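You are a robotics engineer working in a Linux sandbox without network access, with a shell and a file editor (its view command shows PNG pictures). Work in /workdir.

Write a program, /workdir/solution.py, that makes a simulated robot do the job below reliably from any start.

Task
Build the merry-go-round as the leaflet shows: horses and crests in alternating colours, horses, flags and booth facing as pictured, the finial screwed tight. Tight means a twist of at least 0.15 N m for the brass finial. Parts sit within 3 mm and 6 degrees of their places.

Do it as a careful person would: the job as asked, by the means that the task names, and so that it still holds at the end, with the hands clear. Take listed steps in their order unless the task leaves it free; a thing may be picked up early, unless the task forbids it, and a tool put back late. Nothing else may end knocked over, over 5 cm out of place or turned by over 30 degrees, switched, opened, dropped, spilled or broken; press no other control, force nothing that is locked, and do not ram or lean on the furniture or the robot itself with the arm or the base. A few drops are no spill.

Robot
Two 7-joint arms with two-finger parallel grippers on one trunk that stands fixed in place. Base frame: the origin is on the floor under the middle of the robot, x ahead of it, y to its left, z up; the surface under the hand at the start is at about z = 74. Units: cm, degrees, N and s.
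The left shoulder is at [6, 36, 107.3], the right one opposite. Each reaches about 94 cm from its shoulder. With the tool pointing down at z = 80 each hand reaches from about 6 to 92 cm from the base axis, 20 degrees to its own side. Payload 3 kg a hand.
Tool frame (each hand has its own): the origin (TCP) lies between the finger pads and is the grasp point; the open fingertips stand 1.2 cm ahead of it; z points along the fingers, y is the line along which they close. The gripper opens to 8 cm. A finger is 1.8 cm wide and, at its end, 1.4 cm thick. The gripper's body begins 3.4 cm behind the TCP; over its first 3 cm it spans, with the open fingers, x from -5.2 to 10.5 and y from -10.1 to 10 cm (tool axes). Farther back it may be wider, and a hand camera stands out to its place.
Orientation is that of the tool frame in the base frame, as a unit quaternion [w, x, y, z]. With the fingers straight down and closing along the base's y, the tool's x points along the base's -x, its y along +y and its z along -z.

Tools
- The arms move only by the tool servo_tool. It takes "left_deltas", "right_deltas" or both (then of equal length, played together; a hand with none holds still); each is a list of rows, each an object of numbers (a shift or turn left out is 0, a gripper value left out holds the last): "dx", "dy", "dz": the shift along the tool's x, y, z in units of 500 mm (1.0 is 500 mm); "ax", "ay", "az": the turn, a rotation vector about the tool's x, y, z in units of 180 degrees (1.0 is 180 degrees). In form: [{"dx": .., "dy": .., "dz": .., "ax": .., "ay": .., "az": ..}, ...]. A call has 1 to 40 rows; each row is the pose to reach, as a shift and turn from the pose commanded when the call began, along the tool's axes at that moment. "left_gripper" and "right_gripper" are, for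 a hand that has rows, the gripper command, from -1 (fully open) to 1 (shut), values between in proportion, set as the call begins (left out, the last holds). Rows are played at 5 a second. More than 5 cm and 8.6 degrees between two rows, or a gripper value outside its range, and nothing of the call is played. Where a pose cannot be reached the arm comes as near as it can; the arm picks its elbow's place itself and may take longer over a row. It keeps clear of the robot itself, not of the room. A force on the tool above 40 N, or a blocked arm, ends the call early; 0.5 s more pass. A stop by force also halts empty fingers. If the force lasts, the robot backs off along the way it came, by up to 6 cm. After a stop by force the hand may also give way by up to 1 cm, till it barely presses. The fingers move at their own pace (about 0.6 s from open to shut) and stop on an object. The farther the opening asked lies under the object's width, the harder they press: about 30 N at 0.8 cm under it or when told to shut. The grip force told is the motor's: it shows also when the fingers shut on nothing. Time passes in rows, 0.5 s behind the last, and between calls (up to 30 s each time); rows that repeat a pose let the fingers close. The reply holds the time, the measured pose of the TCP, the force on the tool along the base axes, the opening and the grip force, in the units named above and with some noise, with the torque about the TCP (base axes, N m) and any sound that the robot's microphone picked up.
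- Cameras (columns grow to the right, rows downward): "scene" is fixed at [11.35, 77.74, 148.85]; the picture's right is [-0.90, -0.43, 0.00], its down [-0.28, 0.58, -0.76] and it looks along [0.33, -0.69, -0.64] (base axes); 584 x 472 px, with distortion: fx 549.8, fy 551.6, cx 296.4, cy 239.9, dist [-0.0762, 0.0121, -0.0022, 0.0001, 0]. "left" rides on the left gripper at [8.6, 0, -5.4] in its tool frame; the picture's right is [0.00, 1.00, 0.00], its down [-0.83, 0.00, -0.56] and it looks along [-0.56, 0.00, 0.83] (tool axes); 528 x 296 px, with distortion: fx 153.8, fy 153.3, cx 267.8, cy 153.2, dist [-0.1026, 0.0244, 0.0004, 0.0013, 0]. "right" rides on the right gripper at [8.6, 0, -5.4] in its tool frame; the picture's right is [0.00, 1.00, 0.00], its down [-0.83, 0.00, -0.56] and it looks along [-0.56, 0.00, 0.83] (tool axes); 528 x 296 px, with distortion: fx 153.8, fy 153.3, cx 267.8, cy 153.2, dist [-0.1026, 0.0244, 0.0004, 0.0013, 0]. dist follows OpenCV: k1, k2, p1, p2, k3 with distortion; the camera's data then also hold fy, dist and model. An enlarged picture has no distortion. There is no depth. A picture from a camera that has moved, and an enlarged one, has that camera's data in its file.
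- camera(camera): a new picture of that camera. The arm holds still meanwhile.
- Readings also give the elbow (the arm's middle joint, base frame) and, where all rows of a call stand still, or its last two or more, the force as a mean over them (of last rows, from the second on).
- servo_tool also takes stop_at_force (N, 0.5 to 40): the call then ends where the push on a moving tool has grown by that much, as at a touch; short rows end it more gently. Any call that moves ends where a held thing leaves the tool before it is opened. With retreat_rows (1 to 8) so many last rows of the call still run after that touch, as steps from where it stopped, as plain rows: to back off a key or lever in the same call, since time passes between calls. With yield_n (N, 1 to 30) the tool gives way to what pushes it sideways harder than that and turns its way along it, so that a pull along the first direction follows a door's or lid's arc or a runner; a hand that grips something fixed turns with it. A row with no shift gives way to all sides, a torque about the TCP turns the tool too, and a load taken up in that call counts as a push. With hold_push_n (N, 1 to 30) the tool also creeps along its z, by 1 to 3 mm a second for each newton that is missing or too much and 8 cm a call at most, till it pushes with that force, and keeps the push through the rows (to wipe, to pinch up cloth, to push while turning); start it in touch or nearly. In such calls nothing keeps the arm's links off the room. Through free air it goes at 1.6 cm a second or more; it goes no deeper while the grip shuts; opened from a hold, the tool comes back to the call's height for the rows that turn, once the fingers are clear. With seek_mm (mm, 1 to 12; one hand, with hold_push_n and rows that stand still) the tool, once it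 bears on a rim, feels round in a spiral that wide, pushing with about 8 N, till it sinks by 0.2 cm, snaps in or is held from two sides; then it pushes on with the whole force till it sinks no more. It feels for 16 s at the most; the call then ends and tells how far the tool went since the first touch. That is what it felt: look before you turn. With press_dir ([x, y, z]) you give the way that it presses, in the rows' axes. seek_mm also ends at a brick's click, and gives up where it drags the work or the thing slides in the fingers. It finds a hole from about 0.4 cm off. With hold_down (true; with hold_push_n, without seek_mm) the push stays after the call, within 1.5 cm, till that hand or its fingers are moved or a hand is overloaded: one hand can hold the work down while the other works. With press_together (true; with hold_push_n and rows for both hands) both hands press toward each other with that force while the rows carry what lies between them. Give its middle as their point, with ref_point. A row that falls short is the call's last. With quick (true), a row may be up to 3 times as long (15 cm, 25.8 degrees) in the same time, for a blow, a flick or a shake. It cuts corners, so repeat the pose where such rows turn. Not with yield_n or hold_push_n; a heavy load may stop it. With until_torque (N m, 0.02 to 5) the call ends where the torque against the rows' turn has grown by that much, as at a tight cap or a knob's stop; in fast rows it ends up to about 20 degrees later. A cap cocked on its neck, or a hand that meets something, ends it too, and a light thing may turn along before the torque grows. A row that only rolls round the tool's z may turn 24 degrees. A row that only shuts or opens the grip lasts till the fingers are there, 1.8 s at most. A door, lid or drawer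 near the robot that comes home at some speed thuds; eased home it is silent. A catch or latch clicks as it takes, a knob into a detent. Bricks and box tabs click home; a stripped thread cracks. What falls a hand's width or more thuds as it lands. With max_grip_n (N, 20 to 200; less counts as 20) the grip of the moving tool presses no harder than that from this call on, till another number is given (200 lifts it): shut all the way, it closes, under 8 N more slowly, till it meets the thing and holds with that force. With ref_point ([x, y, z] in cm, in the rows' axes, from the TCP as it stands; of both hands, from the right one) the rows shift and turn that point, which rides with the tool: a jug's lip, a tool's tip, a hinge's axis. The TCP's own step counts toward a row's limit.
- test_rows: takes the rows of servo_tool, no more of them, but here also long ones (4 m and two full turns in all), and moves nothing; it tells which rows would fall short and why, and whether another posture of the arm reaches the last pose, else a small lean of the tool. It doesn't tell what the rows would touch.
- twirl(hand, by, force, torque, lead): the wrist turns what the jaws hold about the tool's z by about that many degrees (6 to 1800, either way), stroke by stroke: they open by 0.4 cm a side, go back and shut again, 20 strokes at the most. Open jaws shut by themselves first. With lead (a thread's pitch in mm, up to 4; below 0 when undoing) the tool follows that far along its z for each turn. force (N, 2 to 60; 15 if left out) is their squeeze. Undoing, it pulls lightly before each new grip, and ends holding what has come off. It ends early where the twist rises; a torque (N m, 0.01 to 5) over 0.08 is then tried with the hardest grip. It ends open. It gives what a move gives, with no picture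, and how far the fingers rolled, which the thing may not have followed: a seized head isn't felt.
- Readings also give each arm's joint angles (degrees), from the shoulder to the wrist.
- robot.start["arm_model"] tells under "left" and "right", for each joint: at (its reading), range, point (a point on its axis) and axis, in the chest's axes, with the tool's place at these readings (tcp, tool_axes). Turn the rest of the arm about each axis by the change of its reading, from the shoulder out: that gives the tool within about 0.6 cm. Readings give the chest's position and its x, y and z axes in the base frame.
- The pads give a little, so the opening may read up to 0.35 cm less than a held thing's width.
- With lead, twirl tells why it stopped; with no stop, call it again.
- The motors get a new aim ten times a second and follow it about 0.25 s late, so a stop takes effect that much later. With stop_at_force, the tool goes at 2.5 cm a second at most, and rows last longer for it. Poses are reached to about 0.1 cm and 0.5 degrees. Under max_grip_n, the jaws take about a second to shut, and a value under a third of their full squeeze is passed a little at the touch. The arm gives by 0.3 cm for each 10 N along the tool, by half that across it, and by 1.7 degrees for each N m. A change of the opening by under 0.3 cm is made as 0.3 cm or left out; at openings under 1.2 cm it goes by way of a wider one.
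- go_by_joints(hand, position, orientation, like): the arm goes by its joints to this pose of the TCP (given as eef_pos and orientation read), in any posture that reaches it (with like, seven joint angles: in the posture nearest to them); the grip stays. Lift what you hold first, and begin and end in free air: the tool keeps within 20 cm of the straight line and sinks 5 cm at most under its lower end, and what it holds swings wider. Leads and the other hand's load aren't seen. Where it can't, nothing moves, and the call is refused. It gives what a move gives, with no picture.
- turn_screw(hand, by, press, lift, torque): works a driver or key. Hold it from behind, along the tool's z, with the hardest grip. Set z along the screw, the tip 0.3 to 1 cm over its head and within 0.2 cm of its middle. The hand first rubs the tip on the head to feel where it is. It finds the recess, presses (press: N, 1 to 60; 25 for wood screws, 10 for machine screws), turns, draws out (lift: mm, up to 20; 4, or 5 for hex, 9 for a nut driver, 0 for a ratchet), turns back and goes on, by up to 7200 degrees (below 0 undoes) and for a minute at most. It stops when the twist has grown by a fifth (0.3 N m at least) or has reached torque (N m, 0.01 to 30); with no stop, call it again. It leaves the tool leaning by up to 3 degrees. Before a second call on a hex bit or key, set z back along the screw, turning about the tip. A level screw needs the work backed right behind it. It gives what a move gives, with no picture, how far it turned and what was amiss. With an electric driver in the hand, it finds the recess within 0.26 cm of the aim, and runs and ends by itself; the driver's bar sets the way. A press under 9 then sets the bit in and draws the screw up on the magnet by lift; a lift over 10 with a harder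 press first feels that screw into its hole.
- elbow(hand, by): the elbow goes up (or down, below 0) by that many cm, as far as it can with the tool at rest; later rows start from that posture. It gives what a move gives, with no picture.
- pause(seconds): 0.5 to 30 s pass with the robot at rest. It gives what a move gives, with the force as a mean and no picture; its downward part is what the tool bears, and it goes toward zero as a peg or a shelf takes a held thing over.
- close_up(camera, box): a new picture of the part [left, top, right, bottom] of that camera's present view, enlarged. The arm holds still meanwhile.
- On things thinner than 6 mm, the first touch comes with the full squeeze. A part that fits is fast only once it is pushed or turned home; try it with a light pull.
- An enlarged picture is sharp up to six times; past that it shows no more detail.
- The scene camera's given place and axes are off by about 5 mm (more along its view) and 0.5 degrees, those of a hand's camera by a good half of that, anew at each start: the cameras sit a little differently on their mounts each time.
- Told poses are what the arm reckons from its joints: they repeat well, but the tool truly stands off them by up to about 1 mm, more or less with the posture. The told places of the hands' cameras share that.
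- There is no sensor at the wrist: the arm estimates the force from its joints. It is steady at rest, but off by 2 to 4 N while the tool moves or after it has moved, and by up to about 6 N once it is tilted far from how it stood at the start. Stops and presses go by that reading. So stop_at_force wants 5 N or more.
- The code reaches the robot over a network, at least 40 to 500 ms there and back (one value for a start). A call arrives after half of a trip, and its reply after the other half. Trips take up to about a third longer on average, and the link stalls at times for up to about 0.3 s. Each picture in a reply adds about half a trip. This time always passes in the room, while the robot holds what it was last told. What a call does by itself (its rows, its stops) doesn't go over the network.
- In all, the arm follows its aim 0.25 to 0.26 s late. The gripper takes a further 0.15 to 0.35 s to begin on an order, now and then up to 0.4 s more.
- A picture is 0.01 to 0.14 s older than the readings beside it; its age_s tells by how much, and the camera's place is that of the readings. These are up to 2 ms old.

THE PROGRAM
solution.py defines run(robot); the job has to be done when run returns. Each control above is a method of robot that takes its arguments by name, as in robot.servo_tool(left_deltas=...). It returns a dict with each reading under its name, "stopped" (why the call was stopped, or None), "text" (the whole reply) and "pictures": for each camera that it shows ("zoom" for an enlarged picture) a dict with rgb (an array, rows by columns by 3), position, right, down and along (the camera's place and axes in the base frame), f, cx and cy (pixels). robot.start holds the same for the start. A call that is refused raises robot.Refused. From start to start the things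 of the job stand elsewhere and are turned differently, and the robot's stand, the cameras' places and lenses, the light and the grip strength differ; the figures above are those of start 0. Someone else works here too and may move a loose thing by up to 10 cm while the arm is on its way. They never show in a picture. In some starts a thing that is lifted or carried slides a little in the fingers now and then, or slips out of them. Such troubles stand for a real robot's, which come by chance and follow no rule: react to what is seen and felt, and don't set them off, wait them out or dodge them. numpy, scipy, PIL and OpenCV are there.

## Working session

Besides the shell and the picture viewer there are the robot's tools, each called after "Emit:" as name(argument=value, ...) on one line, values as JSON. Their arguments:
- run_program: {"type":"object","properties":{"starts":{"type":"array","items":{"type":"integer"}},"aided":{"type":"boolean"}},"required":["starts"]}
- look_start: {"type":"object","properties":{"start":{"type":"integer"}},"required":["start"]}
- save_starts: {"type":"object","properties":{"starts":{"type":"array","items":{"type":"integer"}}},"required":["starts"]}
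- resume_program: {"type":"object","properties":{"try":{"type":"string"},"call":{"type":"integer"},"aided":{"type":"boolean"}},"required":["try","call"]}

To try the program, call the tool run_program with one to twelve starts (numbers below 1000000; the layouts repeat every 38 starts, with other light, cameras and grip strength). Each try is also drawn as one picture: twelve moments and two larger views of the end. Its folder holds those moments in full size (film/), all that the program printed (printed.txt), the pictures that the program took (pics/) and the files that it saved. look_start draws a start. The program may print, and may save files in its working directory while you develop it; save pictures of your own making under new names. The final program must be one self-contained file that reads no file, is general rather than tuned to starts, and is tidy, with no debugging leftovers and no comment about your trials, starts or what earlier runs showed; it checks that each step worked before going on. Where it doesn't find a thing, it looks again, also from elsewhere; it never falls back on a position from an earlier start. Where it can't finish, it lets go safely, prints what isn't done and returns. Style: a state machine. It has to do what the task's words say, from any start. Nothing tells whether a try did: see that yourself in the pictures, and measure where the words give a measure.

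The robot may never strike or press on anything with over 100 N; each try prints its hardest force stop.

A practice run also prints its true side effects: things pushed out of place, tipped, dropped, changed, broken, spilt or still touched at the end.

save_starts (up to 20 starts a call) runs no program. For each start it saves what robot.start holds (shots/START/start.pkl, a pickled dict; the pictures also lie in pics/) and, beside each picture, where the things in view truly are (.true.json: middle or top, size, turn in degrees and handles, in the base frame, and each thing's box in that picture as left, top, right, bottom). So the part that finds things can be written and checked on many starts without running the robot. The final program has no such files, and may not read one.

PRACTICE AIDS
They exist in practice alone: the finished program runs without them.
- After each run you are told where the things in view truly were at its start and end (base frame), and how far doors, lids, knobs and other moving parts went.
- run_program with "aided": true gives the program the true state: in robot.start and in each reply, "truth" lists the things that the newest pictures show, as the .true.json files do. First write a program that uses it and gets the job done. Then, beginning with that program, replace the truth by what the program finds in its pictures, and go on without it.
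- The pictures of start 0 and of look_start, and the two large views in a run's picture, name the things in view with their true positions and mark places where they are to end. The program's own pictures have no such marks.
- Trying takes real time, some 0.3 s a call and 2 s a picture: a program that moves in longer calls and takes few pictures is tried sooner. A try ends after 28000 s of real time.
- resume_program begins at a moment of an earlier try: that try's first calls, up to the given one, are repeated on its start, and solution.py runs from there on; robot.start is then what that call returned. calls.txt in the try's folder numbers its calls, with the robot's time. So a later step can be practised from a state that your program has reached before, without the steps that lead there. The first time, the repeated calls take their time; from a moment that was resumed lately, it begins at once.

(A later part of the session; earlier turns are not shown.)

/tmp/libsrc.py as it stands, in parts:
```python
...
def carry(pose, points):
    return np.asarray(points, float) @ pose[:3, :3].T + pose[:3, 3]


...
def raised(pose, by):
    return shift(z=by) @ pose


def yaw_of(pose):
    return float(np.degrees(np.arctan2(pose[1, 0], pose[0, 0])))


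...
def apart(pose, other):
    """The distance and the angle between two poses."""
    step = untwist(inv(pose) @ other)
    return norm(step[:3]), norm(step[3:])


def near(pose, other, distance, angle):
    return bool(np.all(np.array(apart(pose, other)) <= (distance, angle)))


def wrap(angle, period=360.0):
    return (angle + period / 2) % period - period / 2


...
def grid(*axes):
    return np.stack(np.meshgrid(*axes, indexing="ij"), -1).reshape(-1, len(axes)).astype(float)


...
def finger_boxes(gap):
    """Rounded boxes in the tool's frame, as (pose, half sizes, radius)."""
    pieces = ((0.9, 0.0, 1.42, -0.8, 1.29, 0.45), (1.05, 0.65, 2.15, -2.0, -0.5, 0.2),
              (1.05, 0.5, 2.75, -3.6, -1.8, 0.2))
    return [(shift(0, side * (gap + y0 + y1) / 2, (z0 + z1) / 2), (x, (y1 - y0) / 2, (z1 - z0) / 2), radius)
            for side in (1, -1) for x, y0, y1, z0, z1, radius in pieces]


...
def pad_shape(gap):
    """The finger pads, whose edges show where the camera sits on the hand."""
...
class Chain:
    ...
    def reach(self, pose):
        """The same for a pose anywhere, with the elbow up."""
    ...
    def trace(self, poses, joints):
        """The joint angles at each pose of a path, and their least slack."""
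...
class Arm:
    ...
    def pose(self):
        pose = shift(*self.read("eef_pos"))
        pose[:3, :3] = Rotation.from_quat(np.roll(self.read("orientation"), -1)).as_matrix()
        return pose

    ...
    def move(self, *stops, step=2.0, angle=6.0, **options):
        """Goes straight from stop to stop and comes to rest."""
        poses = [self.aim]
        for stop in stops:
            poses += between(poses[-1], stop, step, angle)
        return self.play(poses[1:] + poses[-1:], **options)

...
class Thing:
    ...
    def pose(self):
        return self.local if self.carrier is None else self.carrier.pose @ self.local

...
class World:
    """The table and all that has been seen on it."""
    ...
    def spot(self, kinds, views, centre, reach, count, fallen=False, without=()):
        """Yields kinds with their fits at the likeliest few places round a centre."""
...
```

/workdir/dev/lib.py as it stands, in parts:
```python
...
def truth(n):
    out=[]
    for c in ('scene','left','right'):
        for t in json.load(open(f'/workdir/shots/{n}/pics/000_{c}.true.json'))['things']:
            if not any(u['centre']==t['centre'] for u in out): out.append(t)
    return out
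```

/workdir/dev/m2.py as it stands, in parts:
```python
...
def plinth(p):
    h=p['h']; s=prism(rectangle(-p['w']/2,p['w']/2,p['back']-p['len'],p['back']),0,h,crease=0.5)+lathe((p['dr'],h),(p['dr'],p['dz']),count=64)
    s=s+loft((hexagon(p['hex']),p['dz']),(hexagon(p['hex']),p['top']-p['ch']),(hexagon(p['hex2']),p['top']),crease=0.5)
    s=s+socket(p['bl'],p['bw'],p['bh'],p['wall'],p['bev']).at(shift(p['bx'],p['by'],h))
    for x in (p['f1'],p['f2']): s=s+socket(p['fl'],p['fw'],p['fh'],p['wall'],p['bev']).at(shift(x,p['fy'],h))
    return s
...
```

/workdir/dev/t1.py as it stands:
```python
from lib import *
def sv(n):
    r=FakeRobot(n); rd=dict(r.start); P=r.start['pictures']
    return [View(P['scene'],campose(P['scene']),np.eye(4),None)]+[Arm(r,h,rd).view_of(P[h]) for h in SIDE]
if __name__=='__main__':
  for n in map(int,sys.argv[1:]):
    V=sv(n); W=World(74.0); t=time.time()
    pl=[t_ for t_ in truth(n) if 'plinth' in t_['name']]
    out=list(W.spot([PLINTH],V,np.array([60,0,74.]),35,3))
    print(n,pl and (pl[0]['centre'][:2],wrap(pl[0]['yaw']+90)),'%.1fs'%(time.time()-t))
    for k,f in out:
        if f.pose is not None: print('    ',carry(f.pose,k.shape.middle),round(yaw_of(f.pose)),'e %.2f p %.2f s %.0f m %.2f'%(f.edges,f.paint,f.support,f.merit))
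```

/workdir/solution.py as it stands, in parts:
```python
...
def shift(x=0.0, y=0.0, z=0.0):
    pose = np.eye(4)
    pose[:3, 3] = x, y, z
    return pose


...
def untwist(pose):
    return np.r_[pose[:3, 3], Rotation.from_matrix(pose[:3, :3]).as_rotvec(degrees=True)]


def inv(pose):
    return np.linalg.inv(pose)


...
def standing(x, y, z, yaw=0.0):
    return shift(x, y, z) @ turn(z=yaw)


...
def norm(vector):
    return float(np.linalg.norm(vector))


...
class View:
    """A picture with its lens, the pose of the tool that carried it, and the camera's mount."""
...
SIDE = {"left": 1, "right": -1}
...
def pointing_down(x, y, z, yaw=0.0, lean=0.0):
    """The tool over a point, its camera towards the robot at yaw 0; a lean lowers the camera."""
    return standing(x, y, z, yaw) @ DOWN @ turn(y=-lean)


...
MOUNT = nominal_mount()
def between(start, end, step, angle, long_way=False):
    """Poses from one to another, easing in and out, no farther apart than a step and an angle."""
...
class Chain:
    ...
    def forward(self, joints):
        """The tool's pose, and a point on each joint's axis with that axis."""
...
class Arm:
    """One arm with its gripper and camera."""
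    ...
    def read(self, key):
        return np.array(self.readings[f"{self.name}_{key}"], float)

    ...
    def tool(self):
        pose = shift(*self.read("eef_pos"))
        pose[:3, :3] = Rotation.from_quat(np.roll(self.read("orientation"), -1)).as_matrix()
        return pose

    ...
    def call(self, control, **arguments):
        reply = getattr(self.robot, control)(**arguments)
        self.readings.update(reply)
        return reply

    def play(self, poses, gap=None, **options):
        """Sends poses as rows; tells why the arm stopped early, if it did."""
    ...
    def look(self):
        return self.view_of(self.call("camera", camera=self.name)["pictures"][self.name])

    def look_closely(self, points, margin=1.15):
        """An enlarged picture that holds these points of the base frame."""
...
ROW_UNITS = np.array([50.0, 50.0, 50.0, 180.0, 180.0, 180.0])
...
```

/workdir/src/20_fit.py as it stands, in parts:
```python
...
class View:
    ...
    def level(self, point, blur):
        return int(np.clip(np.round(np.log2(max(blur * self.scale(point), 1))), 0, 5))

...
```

```bash
cd /workdir/dev && cat > t2.py <<'E'
from t1 import *
for n in range(38):
    V=sv(n); W=World(74.0); t=time.time()
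    pl=[t_ for t_ in truth(n) if 'plinth' in t_['name']][0]
    out=sorted((f for k,f in W.spot([PLINTH],V,np.array([60,0,74.]),35,3)),key=lambda f:-f.merit)
    f=out[0]; c=carry(f.pose,PLINTH.shape.middle); W.add(PLINTH,f.pose)
    s='%2d d %s dy %4.0f m %.2f/%.2f'%(n,c-pl['centre'],wrap(yaw_of(f.pose)-pl['yaw']),f.merit,out[1].merit)
    for side in (1,-1):
        o=sorted((f for k,f in W.spot([MAT],V,c+(0,29*side,0),14,2)),key=lambda f:-f.merit)
        s+=' | mat %s %3.0f %.2f'%((o[0].pose[:3,3]-c).round(1),wrap(yaw_of(o[0].pose),90),o[0].merit) if o else ' | none'
    o=sorted((f for k,f in W.spot([LEAFLET],V,c+(24,0,0),16,2)),key=lambda f:-f.merit)
    s+=' | leaf %s %3.0f %.2f'%((o[0].pose[:3,3]-c).round(1),yaw_of(o[0].pose),o[0].merit) if o else ' | none'
    print(s,'%.0fs'%(time.time()-t))
E
python t2.py
```

```text
 0 d [-0.02 -0.01  0.02] dy   -0 m 1.04/0.50 | mat [-0.1 29.6 -2.9]  -1 0.94 | mat [ -2.4 -27.5  -2.9]   3 0.91 | leaf [17.7  4.9 -3.4] -90 0.83 4s
 1 d [-0.17  0.26  0.04] dy    0 m 1.14/0.82 | mat [ 0.6 29.2 -3.1]   0 0.84 | mat [  0.4 -27.3  -3. ]   2 0.85 | leaf [19.4  0.3 -3.7] -92 1.01 3s
 2 d [ 0.04  0.09 -0.38] dy    0 m 1.11/0.49 | mat [ 2.7 33.2 -2.6]   3 0.80 | mat [  1.3 -29.3  -2.5]  -1 0.96 | leaf [19.4  9.7 -3. ]  98 0.70 4s
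 3 d [ 0.21 -0.09 -0.34] dy   -0 m 1.16/0.48 | mat [-1.1 30.4 -2.6]  -3 0.72 | mat [ -2.2 -27.2  -2.7]   3 0.96 | leaf [18.1  0.9 -3.2] -95 1.00 3s
 4 d [ 0.37 -0.07  0.  ] dy    0 m 1.15/0.55 | mat [-1.1 31.6 -2.7]  -0 0.83 | mat [ -2.6 -31.8  -2.8]  -0 1.04 | leaf [16.5 -6.6 -3.4] -85 1.08 4s
 5 d [0.08 0.11 0.27] dy   -0 m 0.99/0.52 | mat [ 0.4 33.4 -2.7]   1 1.00 | mat [  1.1 -29.6  -2.9]  -0 0.96 | leaf [21.6 -4.6 -3.4] -94 1.10 4s
 6 d [-0.04 -0.1   0.18] dy   -0 m 1.26/0.54 | mat [-0.6 34.5 -2.9]  -3 1.07 | mat [ -0.1 -31.3  -2.9]  -1 0.97 | leaf [22.3  1.3 -3.3] -95 1.13 3s
 7 d [-0.27 -0.06  0.37] dy   -1 m 1.17/0.54 | mat [-0.4 30.9 -3.1]  -3 0.89 | mat [ -3.4 -26.9  -3.2]   2 0.98 | leaf [ 8.9  8.5 -3.8] -174 0.60 3s
 8 d [-0.08  0.09  0.1 ] dy   -1 m 1.07/0.50 | mat [-0.9 35.2 -2.9]  -3 0.81 | mat [  1.  -27.9  -2.8]   2 0.90 | leaf [23.9  7.5 -3.6]  84 0.54 3s
 9 d [-0.18  0.12  0.23] dy    1 m 0.92/0.43 | mat [-2.5 30.7 -2.8]  -2 0.80 | mat [ -0.4 -30.7  -3.1]   4 0.76 | leaf [21.7 -0.1 -3.7] -80 0.87 3s
10 d [-0.03  0.59 -0.04] dy   -2 m 1.16/0.54 | mat [-2.8 32.  -2.9]   0 0.96 | mat [ -3.7 -28.9  -3. ]   2 1.03 | leaf [17.2  7.8 -3.5] -99 1.06 3s
11 d [ 0.44 -0.   -0.3 ] dy    0 m 1.32/0.52 | mat [-3.8 29.1 -2.8]  -2 1.02 | mat [ -3.6 -33.3  -2.8]   3 1.04 | leaf [16.4 -5.8 -3.1] -88 1.17 3s
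12 d [ 0.52 -0.01 -0.15] dy   -0 m 1.07/0.51 | mat [-2.2 32.6 -2.7]   4 0.88 | mat [ -1.5 -25.9  -2.8]   3 0.89 | leaf [19.8 -3.3 -3.3] -93 0.95 3s
13 d [ 0.33 -0.06  0.14] dy    0 m 1.10/0.53 | mat [-3.2 30.7 -3. ]  -7 0.77 | mat [ -1.2 -30.1  -2.9]  -0 0.96 | leaf [20.8 -5.2 -3.5] -93 0.95 4s
14 d [-0.2   0.16  0.32] dy    1 m 1.12/0.56 | mat [-1.  30.1 -2.9]  -0 1.06 | mat [ -1.4 -29.5  -3. ]  -2 0.87 | leaf [16.1  7.7 -3.6] -85 0.96 4s
15 d [ 0.24 -0.27  0.04] dy   -1 m 0.97/0.51 | mat [-0.4 29.5 -3. ]  -0 0.88 | mat [ -0.3 -32.   -3. ]   4 0.96 | leaf [21.2 -2.9 -3.6] -84 0.88 4s
16 d [-0.27 -0.24  0.02] dy    0 m 0.98/0.46 | mat [-6.  29.2 -3. ]  -2 0.76 | mat [ -0.2 -33.7  -2.8]   1 0.93 | leaf [11.9  6.1 -3.5] 175 0.71 3s
17 d [-0.39 -0.8   0.33] dy    0 m 0.94/0.53 | mat [-0.1 31.6 -3.2]  -6 0.95 | mat [  1.1 -29.1  -3.4]   4 0.86 | leaf [20.9  1.3 -3.4] -95 0.96 4s
18 d [ 0.51 -0.08 -0.18] dy   -0 m 0.85/0.44 | mat [-0.9 30.1 -2.8]   1 0.75 | mat [ -0.9 -30.4  -2.7]  -0 0.83 | leaf [20.5  1.6 -3.5] -83 0.96 4s
19 d [-0.43  0.26  0.03] dy    1 m 0.91/0.51 | mat [-2.3 32.9 -2.9]   4 0.84 | mat [ -3.2 -32.5  -3. ]   7 0.86 | leaf [18.8 -4.  -3.5] -95 0.83 4s
20 d [ 0.25 -0.13 -0.12] dy    1 m 1.10/0.54 | mat [-6.5 33.6 -2.8]  -0 0.85 | mat [ -4.9 -28.   -2.8]   1 0.94 | leaf [14.7  0.3 -3.4] -93 1.05 4s
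21 d [-0.49 -0.37 -0.27] dy   -1 m 1.00/0.50 | mat [ 1.3 29.6 -2.5]  -2 0.94 | mat [  0.9 -32.2  -2.7]  -1 0.85 | leaf [21.8  0.6 -2.8] -83 1.02 3s
22 d [-0.25 -0.29  0.11] dy    1 m 1.12/0.50 | mat [-0.8 29.9 -3.1]  -2 0.90 | mat [ -0.7 -34.7  -3. ]   4 0.95 | leaf [19.9 -1.4 -3.4] -102 0.96 3s
23 d [ 0.22 -0.23 -0.17] dy    1 m 1.12/0.54 | mat [ 0.5 30.3 -2.7]  -1 1.14 | mat [  2.  -30.3  -2.6]   0 1.02 | leaf [ 21.1 -21.6  -3.2]  52 0.55 3s
24 d [0.22 0.   0.22] dy   -0 m 1.25/0.52 | mat [-0.8 31.1 -3.1]  -6 1.01 | mat [ -0.1 -28.4  -3. ]  -0 0.86 | leaf [20.7  9.5 -3.4] -89 1.08 4s
25 d [-0.14 -0.04 -0.11] dy    2 m 1.09/0.52 | mat [-3.9 29.4 -3. ]  -6 1.02 | mat [ -2.6 -28.   -2.9]   4 0.92 | leaf [15.9  3.7 -3.3] -91 1.09 4s
26 d [ 0.42  0.29 -0.33] dy    0 m 0.98/0.49 | mat [-4.  28.3 -2.7]  -3 0.98 | mat [ -1.3 -32.5  -3. ]  -1 0.91 | leaf [19.9  0.4 -3. ] -83 0.87 4s
27 d [ 0.36 -0.47 -0.14] dy    1 m 1.06/0.48 | mat [-2.  30.1 -2.9]  -5 0.91 | mat [ -0.6 -28.5  -2.8]  -7 0.86 | leaf [21.1  1.4 -3. ] -93 0.99 4s
28 d [0.2  0.22 0.12] dy    0 m 1.14/0.58 | mat [-2.5 30.4 -2.8]  -2 0.96 | mat [ -2.6 -27.7  -2.8]  -0 0.88 | leaf [19.5  6.2 -3.7] -96 1.03 4s
29 d [0.13 0.3  0.02] dy    0 m 0.92/0.49 | mat [-3.5 33.1 -3. ]   3 0.90 | mat [ -1.6 -27.6  -2.9]   2 0.97 | leaf [17.  -4.1 -3. ] -92 1.12 3s
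30 d [-0.21  0.07 -0.24] dy   -1 m 0.91/0.47 | mat [ 0.8 29.1 -2.5]  -2 0.84 | mat [  1.  -29.9  -2.8]  -1 0.82 | leaf [21.9 -0.8 -3.3] -86 0.86 3s
31 d [-0.54  0.38  0.06] dy    0 m 1.02/0.51 | mat [-3.2 27.8 -2.9]  10 0.90 | mat [ -1.4 -26.4  -3.1]   1 0.83 | leaf [14.8  0.1 -3.5]  94 0.69 3s
32 d [-0.24  0.57 -0.12] dy    0 m 1.02/0.47 | mat [ 1.1 31.9 -2.5]  -1 0.90 | mat [ -0.2 -29.9  -2.5]  -5 1.11 | leaf [23.4  6.8 -3.4] 107 0.55 3s
33 d [-0.14 -0.1   0.07] dy    1 m 1.06/0.54 | mat [ 3.8 31.9 -2.9]  -0 0.86 | mat [  2.2 -30.4  -2.9]   9 0.86 | leaf [24.7  6.7 -3.6] -81 0.96 3s
34 d [-0.5  0.1  0.4] dy    1 m 1.19/0.59 | mat [ 2.6 31.2 -3.2]  -2 0.86 | mat [  1.7 -31.   -2.9]   9 0.98 | leaf [22.1  3.  -3.5] -93 0.99 3s
35 d [ 0.28  0.06 -0.02] dy    0 m 1.04/0.53 | mat [-1.7 30.4 -2.8]  -0 0.84 | mat [  0.1 -28.9  -2.8]   6 1.09 | leaf [21.6  6.4 -3.2] -86 0.91 4s
36 d [-0.05  0.15  0.06] dy    0 m 0.85/0.47 | mat [ 2.8 28.1 -2.8]  -1 1.11 | mat [  2.5 -32.6  -2.9]  -0 1.08 | leaf [19.5 -4.9 -3.4] -89 1.09 3s
37 d [ 0.5  -0.34  0.17] dy    1 m 1.21/0.57 | mat [-0.2 30.5 -3. ]  -0 0.82 | mat [ -0.  -29.6  -2.9]  -0 0.91 | leaf [19.5  8.7 -3.3] -88 0.95 4s
```

```bash
cd /workdir && cat > src/50_plan.py <<'E'


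# ---------------------------------------------------------------- planning

class Room:
    """Tells how far a hand, its wrist and its load keep from the things round them."""

    FAR = 3.0

    def __init__(self, world, without=()):
        things = [thing for thing in world.things if thing.kind is not MAT and thing not in without]
        clouds = [(thing.skin, 1.0 if thing.kind is LEAFLET else 0.0) for thing in things] + [(world.clutter, 0.7)]
        self.points = np.concatenate([cloud for cloud, _ in clouds])
        self.padding = np.concatenate([np.full(len(cloud), padding) for cloud, padding in clouds])
        self.tree, self.level = cKDTree(self.points), world.level

    def of_balls(self, middles, radius):
        distance, index = self.tree.query(middles, distance_upper_bound=radius + self.FAR)
        gaps = distance - np.r_[self.padding, 0][index]
        return min(gaps.min(), (middles[:, 2] - self.level(middles)).min()) - radius

    def of_hand(self, tool, gap):
        local = carry(inv(tool), self.points)
        close = (np.abs(local - (3, 0, -11)) < np.add((9, 10.5, 13), self.FAR)).all(1)
        local, padding, least = local[close], self.padding[close], self.FAR
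        for pose, half, radius in finger_boxes(gap) + PALM + BRACKETS:
            core = np.subtract(half, radius)
            outside = np.abs((local - pose[:3, 3]) @ pose[:3, :3]) - core
            gaps = np.linalg.norm(np.maximum(outside, 0), axis=1) + np.minimum(outside.max(1), 0) - padding
            corners = carry(tool @ pose, CORNERS * core)
            least = min(least, gaps.min(initial=np.inf) - radius, (corners[:, 2] - self.level(corners)).min() - radius)
        return least

    def of_wrist(self, arm, joints):
        points = arm.chain.forward(joints)[1]
        return self.of_balls(points[4] + np.outer((0, 0.2, 0.4), points[3] - points[4]), 6.5)

    def of_load(self, shape, pose):
        return self.of_balls(carry(pose, shape.skin), 0.0)


CORNERS = grid((-1, 1), (-1, 1), (-1, 1))


def drawn_back(tool, by):
    return tool @ shift(z=-by)


def wrist_path(arm, stops):
    """Rows through the stops, turning whichever way round suits the wrist, and the joints for them."""
    poses, postures = [arm.aim], [arm.joints]
    for stop in stops:
        if near(poses[-1], stop, 0.01, 0.05):
            continue
        legs = []
        for long_way in (False, True):
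            leg = between(poses[-1], stop, 3.5, 7.5, long_way)
            joints, slack = arm.chain.trace(leg, postures[-1])
            legs.append((slack - 10 * long_way, leg, joints))
            if slack > 15:
                break
        slack, leg, joints = max(legs, key=lambda option: option[0])
        if slack < 2:
            return None
        poses, postures = poses + leg, postures + joints
    return poses, postures


def find_route(world, arm, goal, gap, load=None):
    """The lowest way to a pose that keeps clear of everything."""
    room = Room(world, [load])

    def clearance(tool, joints):
        spare = min(room.of_hand(tool, gap), room.of_wrist(arm, joints))
        return spare if load is None else min(spare, room.of_load(load.kind.shape, tool @ load.local))

    ends = [(tool, clearance(tool, joints)) for tool, joints in ((arm.aim, arm.joints), (goal, arm.chain.reach(goal)[0]))]

    def wanted(tool):
        return min(1.5, *(spare - 0.3 + 0.05 * apart(tool, end)[0] for end, spare in ends))

    for lift, back, inward in sorted(product((0, 2, 4, 7, 11, 16, 22), (0, 6), (0, 10)), key=sum):
        first, last = drawn_back(arm.aim, back), drawn_back(goal, back)
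        height = max(first[2, 3], last[2, 3]) + lift
        high = [shift(-inward, 0, height - tool[2, 3]) @ tool for tool in (first, last)]
        path = wrist_path(arm, [first, *high, last, goal])
        if path and all(clearance(tool, joints) >= wanted(tool) for tool, joints in zip(*path)):
            return path[0][1:] + [goal]
    return None


def viewpoint(point, distance, yaw, lean=0.0):
    """The tool's pose for its camera to look at a point from a distance."""
    camera = pointing_down(0, 0, 0, yaw, lean) @ MOUNT
    return shift(*(point - camera[:3, 3] - distance * camera[:3, 2])) @ camera @ inv(MOUNT)


def ball(middle, radius):
    return middle + radius * np.r_[np.eye(3), -np.eye(3)]
E
cat > src/60_job.py <<'E'


# ---------------------------------------------------------------- the job

class State(Enum):
    FIND_PLINTH = auto()
    CALIBRATE = auto()
    SURVEY = auto()
    DONE = auto()


class Job:
    def __init__(self, robot):
        self.robot, readings = robot, dict(robot.start)
        self.arms = [Arm(robot, name, readings) for name in SIDE]
        self.world = World(74.0)
        self.plinth = None

    def run(self, state=State.FIND_PLINTH):
        while state is not State.DONE:
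            state = getattr(self, state.name.lower())()

    def travel(self, arm, goal, gap=None):
        route = find_route(self.world, arm, goal, max(arm.gap, gap or 0))
        if route is None:
            print("no route", arm.name, goal[:3, 3], yaw_of(goal))
            return False
        stopped = arm.play(route, gap)
        if stopped:
            print("stopped", stopped)
        return not stopped

    def park(self, arm):
        return self.travel(arm, pointing_down(48, 50 * SIDE[arm.name], 102))

    def find_plinth(self):
        pictures = self.robot.start["pictures"]
        views = [scene_view(pictures["scene"])] + [arm.view_of(pictures[arm.name]) for arm in self.arms]
        found = max((found for _, found in self.world.spot([PLINTH], views, np.array([60, 0, 74.0]), 35, 3)),
                    key=lambda found: found.merit)
        self.plinth = self.world.add(PLINTH, standing(*found.pose[:2, 3], 74.0, yaw_of(found.pose)))
        self.world.add(LEAFLET, standing(*(self.plinth.middle[:2] + (17, 0)), 74.0, -90))
        return State.CALIBRATE

    def calibrate(self):
        self.park(self.arms[1])
        for arm in self.arms:
            views, world = [], self.world
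            for yaw in np.array([55, -10, -85]) * SIDE[arm.name]:
                self.travel(arm, viewpoint(self.plinth.middle, 24, yaw), 5.0)
                views.append(arm.look_closely(self.plinth.skin, 1.1))
            pads = pad_shape(arm.gap)
            pad_view = arm.look_closely(carry(arm.pose, pads.ends))
            middle = self.plinth.middle
            for yaw in np.array([-55, 0, 55]) * SIDE[arm.name]:
                centre = middle + (-1, 30 * SIDE[arm.name], 0)
                self.travel(arm, viewpoint(centre, 32, yaw), 8.0)
                arm.look_closely(centre + grid((-16, 16), (-16, 16), (0,)), 1.0)
                arm.look()
            self.park(arm)
        return State.DONE


def scene_view(picture):
    camera = shift(*picture["position"])
    camera[:3, :3] = Rotation.from_matrix(np.c_[picture["right"], picture["down"], picture["along"]]).as_matrix()
    return View(picture, camera, np.eye(4), None)


def run(robot):
    Job(robot).run()
E
cat > dev/tail0.py <<'E'


import pickle, time
np.set_printoptions(precision=2,suppress=True,linewidth=200)
VIEWS=[]
_view_of=Arm.view_of
def view_of(self,picture):
    v=_view_of(self,picture); v.n=len(VIEWS)
    pic={k:picture[k] for k in ('f','fy','cx','cy','dist') if k in picture}
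    VIEWS.append(dict(hand=self.name,pic=pic,png=cv2.imencode('.png',v.rgb)[1],tool=v.tool,gap=v.gap,mount=v.mount,joints=self.joints))
    return v
Arm.view_of=view_of
_travel=Job.travel
def travel(self,arm,goal,gap=None):
    t=time.process_time(); r=_travel(self,arm,goal,gap)
    print(arm.name,goal[:3,3],'err',untwist(inv(goal)@arm.pose),'J',arm.joints.round(),'pred',arm.chain.reach(goal)[0].round(),'%.1f'%(time.process_time()-t),arm.readings['clock'])
    return r
Job.travel=travel
def run(robot):
    job=Job(robot)
    try:
        job.run()
        extra(job)
    finally: pickle.dump(VIEWS,open('views.pkl','wb'))
def extra(job): pass
E
cat > dev/x1.py <<'E'
def extra(job):
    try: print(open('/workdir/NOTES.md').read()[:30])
    except Exception as e: print(e)
    for arm in job.arms:
        print(arm.act('elbow',by=30)['text'][:400]); print(arm.joints)
        for px,py in ((47,-7),(50,10),(74,6),(68,-11),(60,0)):
          for face in (0,20*-SIDE[arm.name]):
            for seat,lean in ((BOOTH_SEAT,30),(FLAG_SEATS[1],40)):
                P=standing(px,py,74,-90+face)@shift(0,1.7,0)@seat
                T=P@pointing_down(0,0,3,90,lean)
                rows=[]
                for S in (raised(T,15),T):
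                    rows.append(dict(zip(("dx","dy","dz","ax","ay","az"),(untwist(inv(arm.aim)@S)/ROW_UNITS).tolist())))
                r=job.robot.test_rows(**{arm.name+'_deltas':rows})
                j,s=arm.chain.reach(T)
                print(arm.name,px,py,face,lean,j.round(),round(s),r['text'][:250])
E
cat src/*.py dev/tail0.py dev/x1.py > solution.py
```

```text
(no output)
```

Emit:
run_program(starts=[1])

```text
start 1: the program ran to its end; ended at 56 s after 77 calls; force stops 0; side effects: none; picture: runs/009_start1/film.png
truly, at the start (base frame, cm): fairground plinth middle [63.9, -2.1, 76.9], turned -93.0 degrees; round platform middle [72.3, 34.4, 75.8], turned 74.0 degrees; carousel horse middle [58.2, 37.4, 78.6], turned -90.0 degrees; carousel horse middle [53.0, 30.4, 78.6], turned -90.0 degrees; carousel horse middle [75.2, 18.5, 78.6], turned -90.0 degrees; carousel horse middle [53.0, 37.4, 78.6], turned -90.0 degrees; carousel horse middle [70.6, 18.5, 78.6], turned -90.0 degrees; carousel horse middle [66.0, 18.5, 78.6], turned -90.0 degrees; centre column middle [54.9, -28.7, 80.3], turned -87.0 degrees; upper deck middle [73.0, -36.9, 75.5], turned 151.0 degrees; painted crest middle [52.5, -20.2, 76.3], turned -87.0 degrees; painted crest middle [57.1, -20.0, 76.3], turned -87.0 degrees; painted crest middle [66.3, -19.5, 76.3], turned -87.0 degrees; painted crest middle [61.7, -19.7, 76.3], turned -87.0 degrees; painted crest middle [70.9, -19.2, 76.3], turned -87.0 degrees; painted crest middle [75.4, -19.0, 76.3], turned -87.0 degrees
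truly, at the end (base frame, cm): fairground plinth middle [63.9, -2.1, 76.9], turned -93.0 degrees; round platform middle [72.3, 34.4, 75.8], turned 74.0 degrees; carousel horse middle [58.2, 37.4, 78.6], turned -90.0 degrees; carousel horse middle [53.0, 30.4, 78.6], turned -90.0 degrees; carousel horse middle [75.2, 18.5, 78.6], turned -90.0 degrees; carousel horse middle [53.0, 37.4, 78.6], turned -90.0 degrees; carousel horse middle [70.6, 18.5, 78.6], turned -90.0 degrees; carousel horse middle [66.0, 18.5, 78.6], turned -90.0 degrees; centre column middle [54.9, -28.7, 80.3], turned -87.0 degrees; upper deck middle [73.0, -36.9, 75.5], turned 151.0 degrees; painted crest middle [52.5, -20.2, 76.3], turned -87.0 degrees; painted crest middle [57.1, -20.0, 76.3], turned -87.0 degrees; painted crest middle [66.3, -19.5, 76.3], turned -87.0 degrees; painted crest middle [61.7, -19.7, 76.3], turned -87.0 degrees; painted crest middle [70.9, -19.2, 76.3], turned -87.0 degrees; painted crest middle [75.4, -19.0, 76.3], turned -87.0 degrees
-15. 111. -14.  -4.  34.] 29 every row is in reach
left 68 -11 -20 40 [ 72.  56. -35. 104. -29.  -9.  70.] 24 every row is in reach
left 60 0 0 30 [ 76.  42. -49. 130. -62. -12. 107.] 12 every row is in reach
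left 60 0 0 40 [ 79.  44. -39. 116. -74.   6. 127.] -8 every row is in reach
left 60 0 -20 30 [ 51.  36. -23. 137. -16. -21.  32.] 12 every row is in reach
left 60 0 -20 40 [ 92.  56. -54. 131. -29. -29.  78.] 4 every row is in reach
clock: 54.5
left_eef_pos: [48.0, 49.95, 101.97]
left_orientation: [0.002, 0.001, 1.0, -0.002]
left_force: [1.1, -0.4, 0.1]
left_torque: [-0.02, 0.04, 0.01]
left_finger_gap: 8.01
left_grip_force: 0.1
left_joint angles: [-20.7, -14.4, 2.2, 142.6, 1.0, 51.6, -19.3]
left_elbow: [6.2, 35.68, 139.99]
right_eef_pos: [47.93, -49.99, 101.98]
right_orientation: [0.001, 0.0, 1.0, -0.001]
right_force: [-0.1, 
[-37.  -15.2  18.3 142.7   5.9  51.9 -23. ]
right 47 -7 0 30 [ 71.  26. -26. 136. -91.  11. 139.] -20 every row is in reach
right 47 -7 0 40 [  40.   16.   -2.  151. -129.   30.  165.] -46 every row is in reach
right 47 -7 20 30 [  56.   22.  -13.  138. -133.   10.  156.] -37 every row is in reach
right 47 -7 20 40 [ 79.  47. -41. 163.  -7. -56.  43.] -23 every row is in reach
right 50 10 0 30 [ 75.  40. -20. 113. -45.  19. 103.] 16 every row is in reach
right 50 10 0 40 [ 75.  31. -25. 129. -94.  20. 146.] -27 every row is in reach
right 50 10 20 30 [ 86.  40. -35. 124. -49.  -2.  92.] 27 every row is in reach
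right 50 10 20 40 [109.  67. -66. 138. -40. -37. 101.] -4 every row is in reach
right 74 6 0 30 [ 51.  56. -15.  85. -25.  20.  67.] 43 every row is in reach
right 74 6 0 40 [ 65.  54. -41. 107. -43.  -5.  91.] 28 every row is in reach
right 74 6 20 30 [ 48.  51. -13.  98. -16.   4.  38.] 37 every row is in reach
right 74 6 20 40 [ 43.  51. -18. 110. -10. -18.  28.] 15 every row is in reach
right 68 -11 0 30 [ 57.  42. -31. 121. -38.  -4.  77.] 29 every row is in reach
right 68 -11 0 40 [ 71.  55. -53. 135. -26. -32.  72.] 1 every row is in reach
right 68 -11 20 30 [ 43.  38. -16. 130. -13. -17.  26.] 16 every row is in reach
right 68 -11 20 40 [  3.  41.  14. 134.   5. -34. -15.] -1 every row is in reach
right 60 0 0 30 [ 67.  40. -27. 118. -47.   7.  95.] 24 every row is in reach
right 60 0 0 40 [  63.   34.  -30.  124. -120.   11.  160.] -41 every row is in reach
right 60 0 20 30 [ 72.  41. -33. 129. -29. -13.  60.] 20 every row is in reach
right 60 0 20 40 [ 64.  45. -35. 139. -12. -37.  38.] -4 every row is in reach
```

```bash
cd /workdir && cut -c1-220 runs/009_start1/printed.txt | head -70; ls runs/009_start1 runs/009_start1/pics | head -30
```

```text
right [ 48. -50. 102.] err [ 0.04 -0.01  0.02 -0.    0.   -0.11] J [ -8. -15. -10. 143.  -3.  52. -16.] pred [-18. -14.  -0. 143.  -0.  52. -18.] 0.2 5.1
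left [60.94 -5.83 91.25] err [ 0.08 -0.02 -0.02 -0.26 -0.    0.23] J [34. 35.  4. 92. -3. 53. 94.] pred [37. 35.  0. 93. -0. 53. 92.] 0.0 8.5
left [58.93 -0.97 91.25] err [ 0.02 -0.02 -0.04 -0.01 -0.11 -0.02] J [ 22.  28.  15. 105.  -9.  48.  31.] pred [ 35.  27.   0. 105.  -0.  48.  25.] 0.0 11.4
left [63.32  3.05 91.25] err [-0.01 -0.01 -0.02 -0.17  0.15  0.06] J [  7.  32.  26. 100. -18.  51. -44.] pred [ 30.  30.   0. 101.  -0.  49. -55.] 0.0 14.5
left [57.36 35.87 97.87] err [-0.04 -0.01  0.03  0.1  -0.05 -0.08] J [-15.   1.  15. 132.  -0.  47. -55.] pred [  0.   1.   0. 132.   0.  47. -55.] 0.0 18.3
left [53.36 28.18 97.87] err [-0.05 -0.04  0.01 -0.23  0.11 -0.11] J [-11.  -4.  20. 138.   2.  46.   8.] pred [  9.  -4.   0. 138.   0.  46.   9.] 0.0 21.1
left [57.36 20.49 97.87] err [ 0.05  0.02 -0.   -0.15 -0.21 -0.13] J [ -6.   5.  23. 127.  -3.  48.  74.] pred [ 17.   5.   0. 127.   0.  48.  72.] 0.0 23.9
left [ 48.  50. 102.] err [ 0.03 -0.04  0.02  0.23 -0.34  0.11] J [-21. -14.   2. 143.   1.  52. -19.] pred [-18. -14.   0. 143.   0.  52. -18.] 0.0 27.5
right [60.94  2.18 91.25] err [-0.03 -0.01 -0.01  0.05 -0.15 -0.08] J [ 22.  32.  15.  99. -11.  51.  96.] pred [35. 31. -0. 99. -0. 50. 90.] 0.0 33.0
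right [58.93 -2.67 91.25] err [-0.05  0.02  0.01  0.11  0.01  0.02] J [  6.  27.  28. 110. -17.  48.  33.] pred [ 32.  24.  -0. 110.  -0.  46.  22.] 0.0 35.9
right [63.32 -6.69 91.25] err [-0.02  0.   -0.    0.33  0.15 -0.06] J [ -7.  33.  38. 105. -26.  51. -42.] pred [ 27.  27.  -0. 106.   0.  47. -58.] 0.0 38.9
right [ 57.36 -39.51  97.87] err [ 0.07  0.04  0.02  0.05 -0.1   0.23] J [-36.   1.  32. 132.  -1.  47. -58.] pred [ -4.   1.  -0. 132.  -0.  47. -59.] 0.0 42.7
right [ 53.36 -31.82  97.87] err [ 0.05 -0.01 -0.    0.11  0.23  0.34] J [-31.  -6.  36. 139.   5.  46.   2.] pred [  5.  -5.  -0. 139.  -0.  46.   5.] 0.0 45.5
right [ 57.36 -24.13  97.87] err [ 0.05 -0.    0.05 -0.11 -0.2   0.03] J [-27.   4.  40. 129.  -4.  47.  71.] pred [ 13.   3.  -0. 129.  -0.  48.  68.] 0.0 48.3
right [ 48. -50. 102.] err [ 0.07 -0.01  0.02 -0.   -0.11 -0.11] J [-37. -15.  18. 143.   6.  52. -23.] pred [-18. -14.  -0. 143.  -0.  52. -18.] 0.0 51.7
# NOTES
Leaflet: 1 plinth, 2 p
clock: 52.5
left_eef_pos: [48.0, 49.95, 101.97]
left_orientation: [0.002, 0.001, 1.0, -0.002]
left_force: [0.9, -0.5, 0.2]
left_torque: [-0.02, 0.04, 0.02]
left_finger_gap: 8.01
left_grip_force: 0.0
left_joint angles: [-20.7, -14.4, 2.2, 142.6, 1.0, 51.6, -19.3]
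left_elbow: [6.2, 35.68, 139.99]
left hand out of reach, approached as far as the arm can: row 1
right_eef_pos: [47.93, -49.99, 101.98]
r
[-20.7 -14.4   2.2 142.6   1.   51.6 -19.3]
left 47 -7 0 30 [ 74.  27. -27. 135. -85.  11. 135.] -16 every row is in reach
left 47 -7 0 40 [ 83.  37. -24. 120. -71.  23. 132.] -13 every row is in reach
left 47 -7 -20 30 [ 99.  48. -58. 143. -46. -28.  88.] 5 every row is in reach
left 47 -7 -20 40 [  89.   36.  -34.  123. -113.    9.  157.] -38 every row is in reach
left 50 10 0 30 [  35.   18.   -8.  145. -132.   14.  157.] -38 every row is in reach
left 50 10 0 40 [  62.   24.  -17.  138. -112.   24.  156.] -37 every row is in reach
left 50 10 -20 30 [ 43.  29. -18. 160.  -6. -38.  15.] -5 every row is in reach
left 50 10 -20 40 [  41.   20.   -0.  143. -147.   25.  166.] -47 every row is in reach
left 74 6 0 30 [ 43.  43. -25. 118. -26.  -6.  55.] 27 every row is in reach
left 74 6 0 40 [ 65.  54. -40. 107. -43.  -5.  91.] 28 every row is in reach
left 74 6 -20 30 [ 18.  42.   1. 117.   1.  -9.  -3.] 24 every row is in reach
left 74 6 -20 40 [ 51.  48. -24. 118. -12. -23.  33.] 10 every row is in reach
left 68 -11 0 30 [ 57.  45. -22. 109. -36.   8.  79.] 40 every row is in reach
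left 68 -11 0 40 [ 66.  56. -25.  89. -42.  18.  94.] 25 every row is in reach
left 68 -11 -20 30 [ 47.  45. -15. 111. -14.  -4.  34.] 29 every row is in reach
left 68 -11 -20 40 [ 72.  56. -35. 104. -29.  -9.  70.] 24 every row is in reach
left 60 0 0 30 [ 76.  42. -49. 130. -62. -12. 107.] 12 every row is in reach
left 60 0 0 40 [ 79.  44. -39. 116. -74.   6. 127.] -8 every row is in reach
left 60 0 -20 30 [ 51.  36. -23. 137. -16. -21.  32.] 12 every row is in reach
left 60 0 -20 40 [ 92.  56. -54. 131. -29. -29.  78.] 4 every row is in reach
clock: 54.5
left_eef_pos: [48.0, 49.95, 101.97]
left_orientation: [0.002, 0.001, 1.0, -0.002]
left_force: [1.1, -0.4, 0.1]
left_torque: [-0.02, 0.04, 0.01]
left_finger_gap: 8.01
left_grip_force: 0.1
left_joint angles: [-20.7, -14.4, 2.2, 142.6, 1.0, 51.6, -19.3]
left_elbow: [6.2, 35.68, 139.99]
right_eef_pos: [47.93, -49.99, 101.98]
right_orientation: [0.001, 0.0, 1.0, -0.001]
right_force: [-0.1, 
[-37.  -15.2  18.3 142.7   5.9  51.9 -23. ]
right 47 -7 0 30 [ 71.  26. -26. 136. -91.  11. 139.] -20 every row is in reach
right 47 -7 0 40 [  40.   16.   -2.  151. -129.   30.  165.] -46 every row is in reach
right 47 -7 20 30 [  56.   22.  -13.  138. -133.   10.  156.] -37 every row is in reach
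right 47 -7 20 40 [ 79.  47. -41. 163.  -7. -56.  43.] -23 every row is in reach
right 50 10 0 30 [ 75.  40. -20. 113. -45.  19. 103.] 16 every row is in reach
right 50 10 0 40 [ 75.  31. -25. 129. -94.  20. 146.] -27 every row is in reach
right 50 10 20 30 [ 86.  40. -35. 124. -49.  -2.  92.] 27 every row is in reach
runs/009_start1:
calls.txt
film
film.png
pics
printed.txt
solution.py
views.pkl

runs/009_start1/pics:
000_left.json
000_left.png
000_right.json
000_right.png
000_scene.json
000_scene.png
004_zoom.json
004_zoom.png
007_zoom.json
007_zoom.png
009_zoom.json
009_zoom.png
010_zoom.json
010_zoom.png
013_zoom.json
013_zoom.png
014_left.json
014_left.png
016_zoom.json
016_zoom.png
```

```bash
cd /workdir && cat > dev/x2.py <<'E'
def run(robot):
    job=Job(robot); job.find_plinth()
    for arm in job.arms[::-1]: job.park(arm)
    arm=job.arms[1]
    def test(poses):
        rows=[dict(zip(("dx","dy","dz","ax","ay","az"),(untwist(inv(arm.aim)@S)/ROW_UNITS).tolist())) for S in poses]
        try:
            r=job.robot.test_rows(**{arm.name+'_deltas':rows}); return {k:v for k,v in r.items() if k not in('pictures',)}
        except robot.Refused as e: return str(e)
    for px,py,face,lean in ((47,-7,0,40),(47,-7,0,30),(50,10,0,40),(58,0,0,40),(58,0,-20,40),(50,10,-25,40)):
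        P=standing(px,py,74,-90+face)@shift(0,1.7,0)@FLAG_SEATS[1]
        T=P@pointing_down(0,0,6,90,lean)
        path=between(arm.aim,raised(T,12),3.5,7.5)+between(raised(T,12),T,3.5,7.5)
        print(px,py,face,lean,test(path[2::3]+[T]))
        js,sl=arm.chain.trace(path,arm.joints)
        s=arm.play(path+[T]); print('   ',s,untwist(inv(T)@arm.pose),arm.joints.round(),'trace',js[-1].round(),sl,'wrist',arm.chain.forward(arm.joints)[1][3:5].round().tolist(),arm.readings['clock'])
        if (px,lean)==(47,40): arm.call('camera',camera='scene')
        s=arm.move(raised(T,12),pointing_down(48,-50,102),step=3.5,angle=7.5); print('   back',s,arm.joints.round())
    for y0 in (-60,-90,-120,-150,-200):
        path=[pointing_down(55,-20,100,y) for y in np.linspace(0,y0,12)]
        print(y0,test(path))
    path=between(arm.aim,pointing_down(55,-20,100),3.5,7.5)+[pointing_down(55,-20,100,y) for y in np.arange(0,-150,-7.5)]
    print(arm.play(path),yaw_of(arm.pose),arm.joints,arm.readings['text'][:900])
    print(test([pointing_down(95,-20,80,-100)]))
    print(test([pointing_down(20,0,90,-100)]))
E
cat src/*.py dev/tail0.py dev/x2.py > solution.py
```

```text
(no output)
```

Emit:
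run_program(starts=[1])

```text
start 1: the program ran to its end; ended at 74 s after 29 calls; force stops 0; side effects: none; picture: runs/010_start1/film.png
truly, at the start (base frame, cm): fairground plinth middle [63.9, -2.1, 76.9], turned -93.0 degrees; round platform middle [72.3, 34.4, 75.8], turned 74.0 degrees; carousel horse middle [58.2, 37.4, 78.6], turned -90.0 degrees; carousel horse middle [53.0, 30.4, 78.6], turned -90.0 degrees; carousel horse middle [75.2, 18.5, 78.6], turned -90.0 degrees; carousel horse middle [53.0, 37.4, 78.6], turned -90.0 degrees; carousel horse middle [70.6, 18.5, 78.6], turned -90.0 degrees; carousel horse middle [66.0, 18.5, 78.6], turned -90.0 degrees; centre column middle [54.9, -28.7, 80.3], turned -87.0 degrees; upper deck middle [73.0, -36.9, 75.5], turned 151.0 degrees; painted crest middle [52.5, -20.2, 76.3], turned -87.0 degrees; painted crest middle [57.1, -20.0, 76.3], turned -87.0 degrees; painted crest middle [66.3, -19.5, 76.3], turned -87.0 degrees; painted crest middle [61.7, -19.7, 76.3], turned -87.0 degrees; painted crest middle [70.9, -19.2, 76.3], turned -87.0 degrees; painted crest middle [75.4, -19.0, 76.3], turned -87.0 degrees
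truly, at the end (base frame, cm): fairground plinth middle [63.9, -2.1, 76.9], turned -93.0 degrees; round platform middle [72.3, 34.4, 75.8], turned 74.0 degrees; carousel horse middle [58.2, 37.4, 78.6], turned -90.0 degrees; carousel horse middle [53.0, 30.4, 78.6], turned -90.0 degrees; carousel horse middle [75.2, 18.5, 78.6], turned -90.0 degrees; carousel horse middle [53.0, 37.4, 78.6], turned -90.0 degrees; carousel horse middle [70.6, 18.5, 78.6], turned -90.0 degrees; carousel horse middle [66.0, 18.5, 78.6], turned -90.0 degrees; centre column middle [54.9, -28.7, 80.3], turned -87.0 degrees; upper deck middle [73.0, -36.9, 75.5], turned 151.0 degrees; painted crest middle [52.5, -20.2, 76.3], turned -87.0 degrees; painted crest middle [57.1, -20.0, 76.3], turned -87.0 degrees; painted crest middle [66.3, -19.5, 76.3], turned -87.0 degrees; painted crest middle [61.7, -19.7, 76.3], turned -87.0 degrees; painted crest middle [70.9, -19.2, 76.3], turned -87.0 degrees; painted crest middle [75.4, -19.0, 76.3], turned -87.0 degrees
  5.  74.] trace [-71. -50. 122. 138.   6.   5.  79.] 37.92518457897232 wrist [[4.0, -8.0, 124.0], [31.0, -6.0, 96.0]] 50.6
   back None [-28. -15.   9. 143.   3.  52. -21.]
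50 10 -25 40 {'stopped': None, 'text': 'every row is in reach', 'every row is in reach': ''}
    None [ 0.09 -0.    0.03  0.07  0.08 -0.2 ] [-56. -58. 120. 126.  19.  27.  84.] trace [-57. -57. 120. 127.  16.  27.  86.] 32.57172392897991 wrist [[-4.0, -8.0, 120.0], [24.0, 6.0, 97.0]] 60.9
   back None [-27. -14.   8. 142.   2.  52. -20.]
-60 {'stopped': None, 'text': 'every row is in reach', 'every row is in reach': ''}
-90 {'stopped': None, 'text': 'every row is in reach', 'every row is in reach': ''}
-120 {'stopped': None, 'text': 'every row is in reach', 'every row is in reach': ''}
-150 {'stopped': None, 'text': 'every row is in reach', 'every row is in reach': ''}
-200 {'stopped': None, 'text': 'right hand would fall short: row 10, 11 (row 10: joint 2, 7 at its end (1 is at the shoulder); short by 0.2 cm and 13.0 degrees; another posture of the arm reaches the last pose)', 'right hand would fall short': 'row 10, 11 (row 10: joint 2, 7 at its end (1 is at the shoulder); short by 0.2 cm and 13.0 degrees; another posture of the arm reaches the last pose)'}
None 37.70359529980272 [-79.2 -62.4  81.6 124.8  62.4  80.9 118.5] clock: 73.5
left_eef_pos: [47.99, 49.96, 102.0]
left_orientation: [0.0, -0.001, 1.0, 0.0]
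left_force: [1.4, -1.6, 0.7]
left_torque: [0.19, 0.09, 0.17]
left_finger_gap: 8.01
left_grip_force: 0.0
left_joint angles: [-6.3, -14.6, -11.9, 142.5, -3.8, 51.8, -15.4]
left_elbow: [5.7, 37.71, 139.88]
right_eef_pos: [55.05, -20.02, 99.95]
right_orientation: [0.001, 0.946, 0.323, -0.002]
right_force: [-0.5, -1.0, 0.4]
right_torque: [0.09, -0.04, 0.07]
right_finger_gap: 8.01
right_grip_force: 0.0
right_joint angles: [-79.2, -62.4, 81.6, 124.8, 62.4, 80.9, 118.5]
right_elbow: [8.9, -7.49, 123.0]
right joints allow a turn about the tool's z of: [0.0, -360.0]
chest position: [-0.02, -0.01, 107.31]
chest axes: [[1.0, 0.0, 0.0001], [0.0, 1.0, 0.0001], [-0.0001, -0.0001, 1.0]]
{'stopped': None, 'text': 'right hand would fall short: row 1 (row 1: the arm is stretched; short by 11.2 cm and 10.0 degrees; no clear posture reaches the last pose from here)', 'right hand would fall short': 'row 1 (row 1: the arm is stretched; short by 11.2 cm and 10.0 degrees; no clear posture reaches the last pose from here)'}
{'stopped': None, 'text': 'every row is in reach', 'every row is in reach': ''}
```

```bash
cd /workdir && cut -c1-520 runs/010_start1/printed.txt
```

```text
right [ 48. -50. 102.] err [ 0.05 -0.06  0.01 -0.    0.   -0.11] J [ -8. -15. -10. 142.  -3.  52. -16.] pred [-18. -14.  -0. 143.  -0.  52. -18.] 0.2 5.0
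left [ 48.  50. 102.] err [ 0.03  0.01  0.   -0.   -0.11 -0.11] J [ -6. -15. -12. 142.  -4.  52. -16.] pred [-18. -14.   0. 143.   0.  52. -18.] 0.0 8.4
47 -7 0 40 {'stopped': None, 'text': 'every row is in reach', 'every row is in reach': ''}
    None [ 0.    0.04  0.04  0.11  0.12 -0.04] [-74. -38. 132. 166.  19. -31.  51.] trace [ -0. -28.  25. 175.   2.   5.  23.] -2.6896044751339616 wrist [[5.0, -11.0, 129.0], [21.0, -20.0, 94.0]] 12.9
   back None [-32. -15.  13. 143.   4.  52. -22.]
47 -7 0 30 {'stopped': None, 'text': 'every row is in reach', 'every row is in reach': ''}
    None [-0.02  0.05  0.03 -0.08 -0.13  0.14] [-79. -28. 129. 165.   9. -22.  48.] trace [-80. -28. 130. 165.  11. -21.  46.] 10.36482306652647 wrist [[9.0, -16.0, 133.0], [23.0, -20.0, 97.0]] 21.8
   back None [-34. -15.  15. 143.   5.  52. -22.]
50 10 0 40 {'stopped': None, 'text': 'every row is in reach', 'every row is in reach': ''}
    None [-0.06  0.06  0.07  0.12  0.23  0.32] [-64. -49. 127. 140.  24.  -5.  55.] trace [-64. -49. 127. 140.  22.  -5.  56.] 28.115949363028427 wrist [[-0.0, -9.0, 124.0], [25.0, -3.0, 94.0]] 31.4
   back None [-32. -14.  13. 142.   4.  52. -22.]
58 0 0 40 {'stopped': None, 'text': 'every row is in reach', 'every row is in reach': ''}
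    None [-0.05  0.04  0.04  0.23  0.01  0.28] [-85. -44. 130. 145.   6. -19.  55.] trace [-85. -44. 130. 145.   5. -19.  56.] 13.796544180898938 wrist [[10.0, -10.0, 126.0], [33.0, -13.0, 94.0]] 41.2
   back None [-29. -14.  11. 142.   4.  52. -21.]
58 0 -20 40 {'stopped': None, 'text': 'every row is in reach', 'every row is in reach': ''}
    None [-0.09  0.07  0.09 -0.02  0.22 -0.03] [-71. -51. 123. 138.  12.   5.  74.] trace [-71. -50. 122. 138.   6.   5.  79.] 37.92518457897232 wrist [[4.0, -8.0, 124.0], [31.0, -6.0, 96.0]] 50.6
   back None [-28. -15.   9. 143.   3.  52. -21.]
50 10 -25 40 {'stopped': None, 'text': 'every row is in reach', 'every row is in reach': ''}
    None [ 0.09 -0.    0.03  0.07  0.08 -0.2 ] [-56. -58. 120. 126.  19.  27.  84.] trace [-57. -57. 120. 127.  16.  27.  86.] 32.57172392897991 wrist [[-4.0, -8.0, 120.0], [24.0, 6.0, 97.0]] 60.9
   back None [-27. -14.   8. 142.   2.  52. -20.]
-60 {'stopped': None, 'text': 'every row is in reach', 'every row is in reach': ''}
-90 {'stopped': None, 'text': 'every row is in reach', 'every row is in reach': ''}
-120 {'stopped': None, 'text': 'every row is in reach', 'every row is in reach': ''}
-150 {'stopped': None, 'text': 'every row is in reach', 'every row is in reach': ''}
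-200 {'stopped': None, 'text': 'right hand would fall short: row 10, 11 (row 10: joint 2, 7 at its end (1 is at the shoulder); short by 0.2 cm and 13.0 degrees; another posture of the arm reaches the last pose)', 'right hand would fall short': 'row 10, 11 (row 10: joint 2, 7 at its end (1 is at the shoulder); short by 0.2 cm and 13.0 degrees; another posture of the arm reaches the last pose)'}
None 37.70359529980272 [-79.2 -62.4  81.6 124.8  62.4  80.9 118.5] clock: 73.5
left_eef_pos: [47.99, 49.96, 102.0]
left_orientation: [0.0, -0.001, 1.0, 0.0]
left_force: [1.4, -1.6, 0.7]
left_torque: [0.19, 0.09, 0.17]
left_finger_gap: 8.01
left_grip_force: 0.0
left_joint angles: [-6.3, -14.6, -11.9, 142.5, -3.8, 51.8, -15.4]
left_elbow: [5.7, 37.71, 139.88]
right_eef_pos: [55.05, -20.02, 99.95]
right_orientation: [0.001, 0.946, 0.323, -0.002]
right_force: [-0.5, -1.0, 0.4]
right_torque: [0.09, -0.04, 0.07]
right_finger_gap: 8.01
right_grip_force: 0.0
right_joint angles: [-79.2, -62.4, 81.6, 124.8, 62.4, 80.9, 118.5]
right_elbow: [8.9, -7.49, 123.0]
right joints allow a turn about the tool's z of: [0.0, -360.0]
chest position: [-0.02, -0.01, 107.31]
chest axes: [[1.0, 0.0, 0.0001], [0.0, 1.0, 0.0001], [-0.0001, -0.0001, 1.0]]
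{'stopped': None, 'text': 'right hand would fall short: row 1 (row 1: the arm is stretched; short by 11.2 cm and 10.0 degrees; no clear posture reaches the last pose from here)', 'right hand would fall short': 'row 1 (row 1: the arm is stretched; short by 11.2 cm and 10.0 degrees; no clear posture reaches the last pose from here)'}
{'stopped': None, 'text': 'every row is in reach', 'every row is in reach': ''}
```

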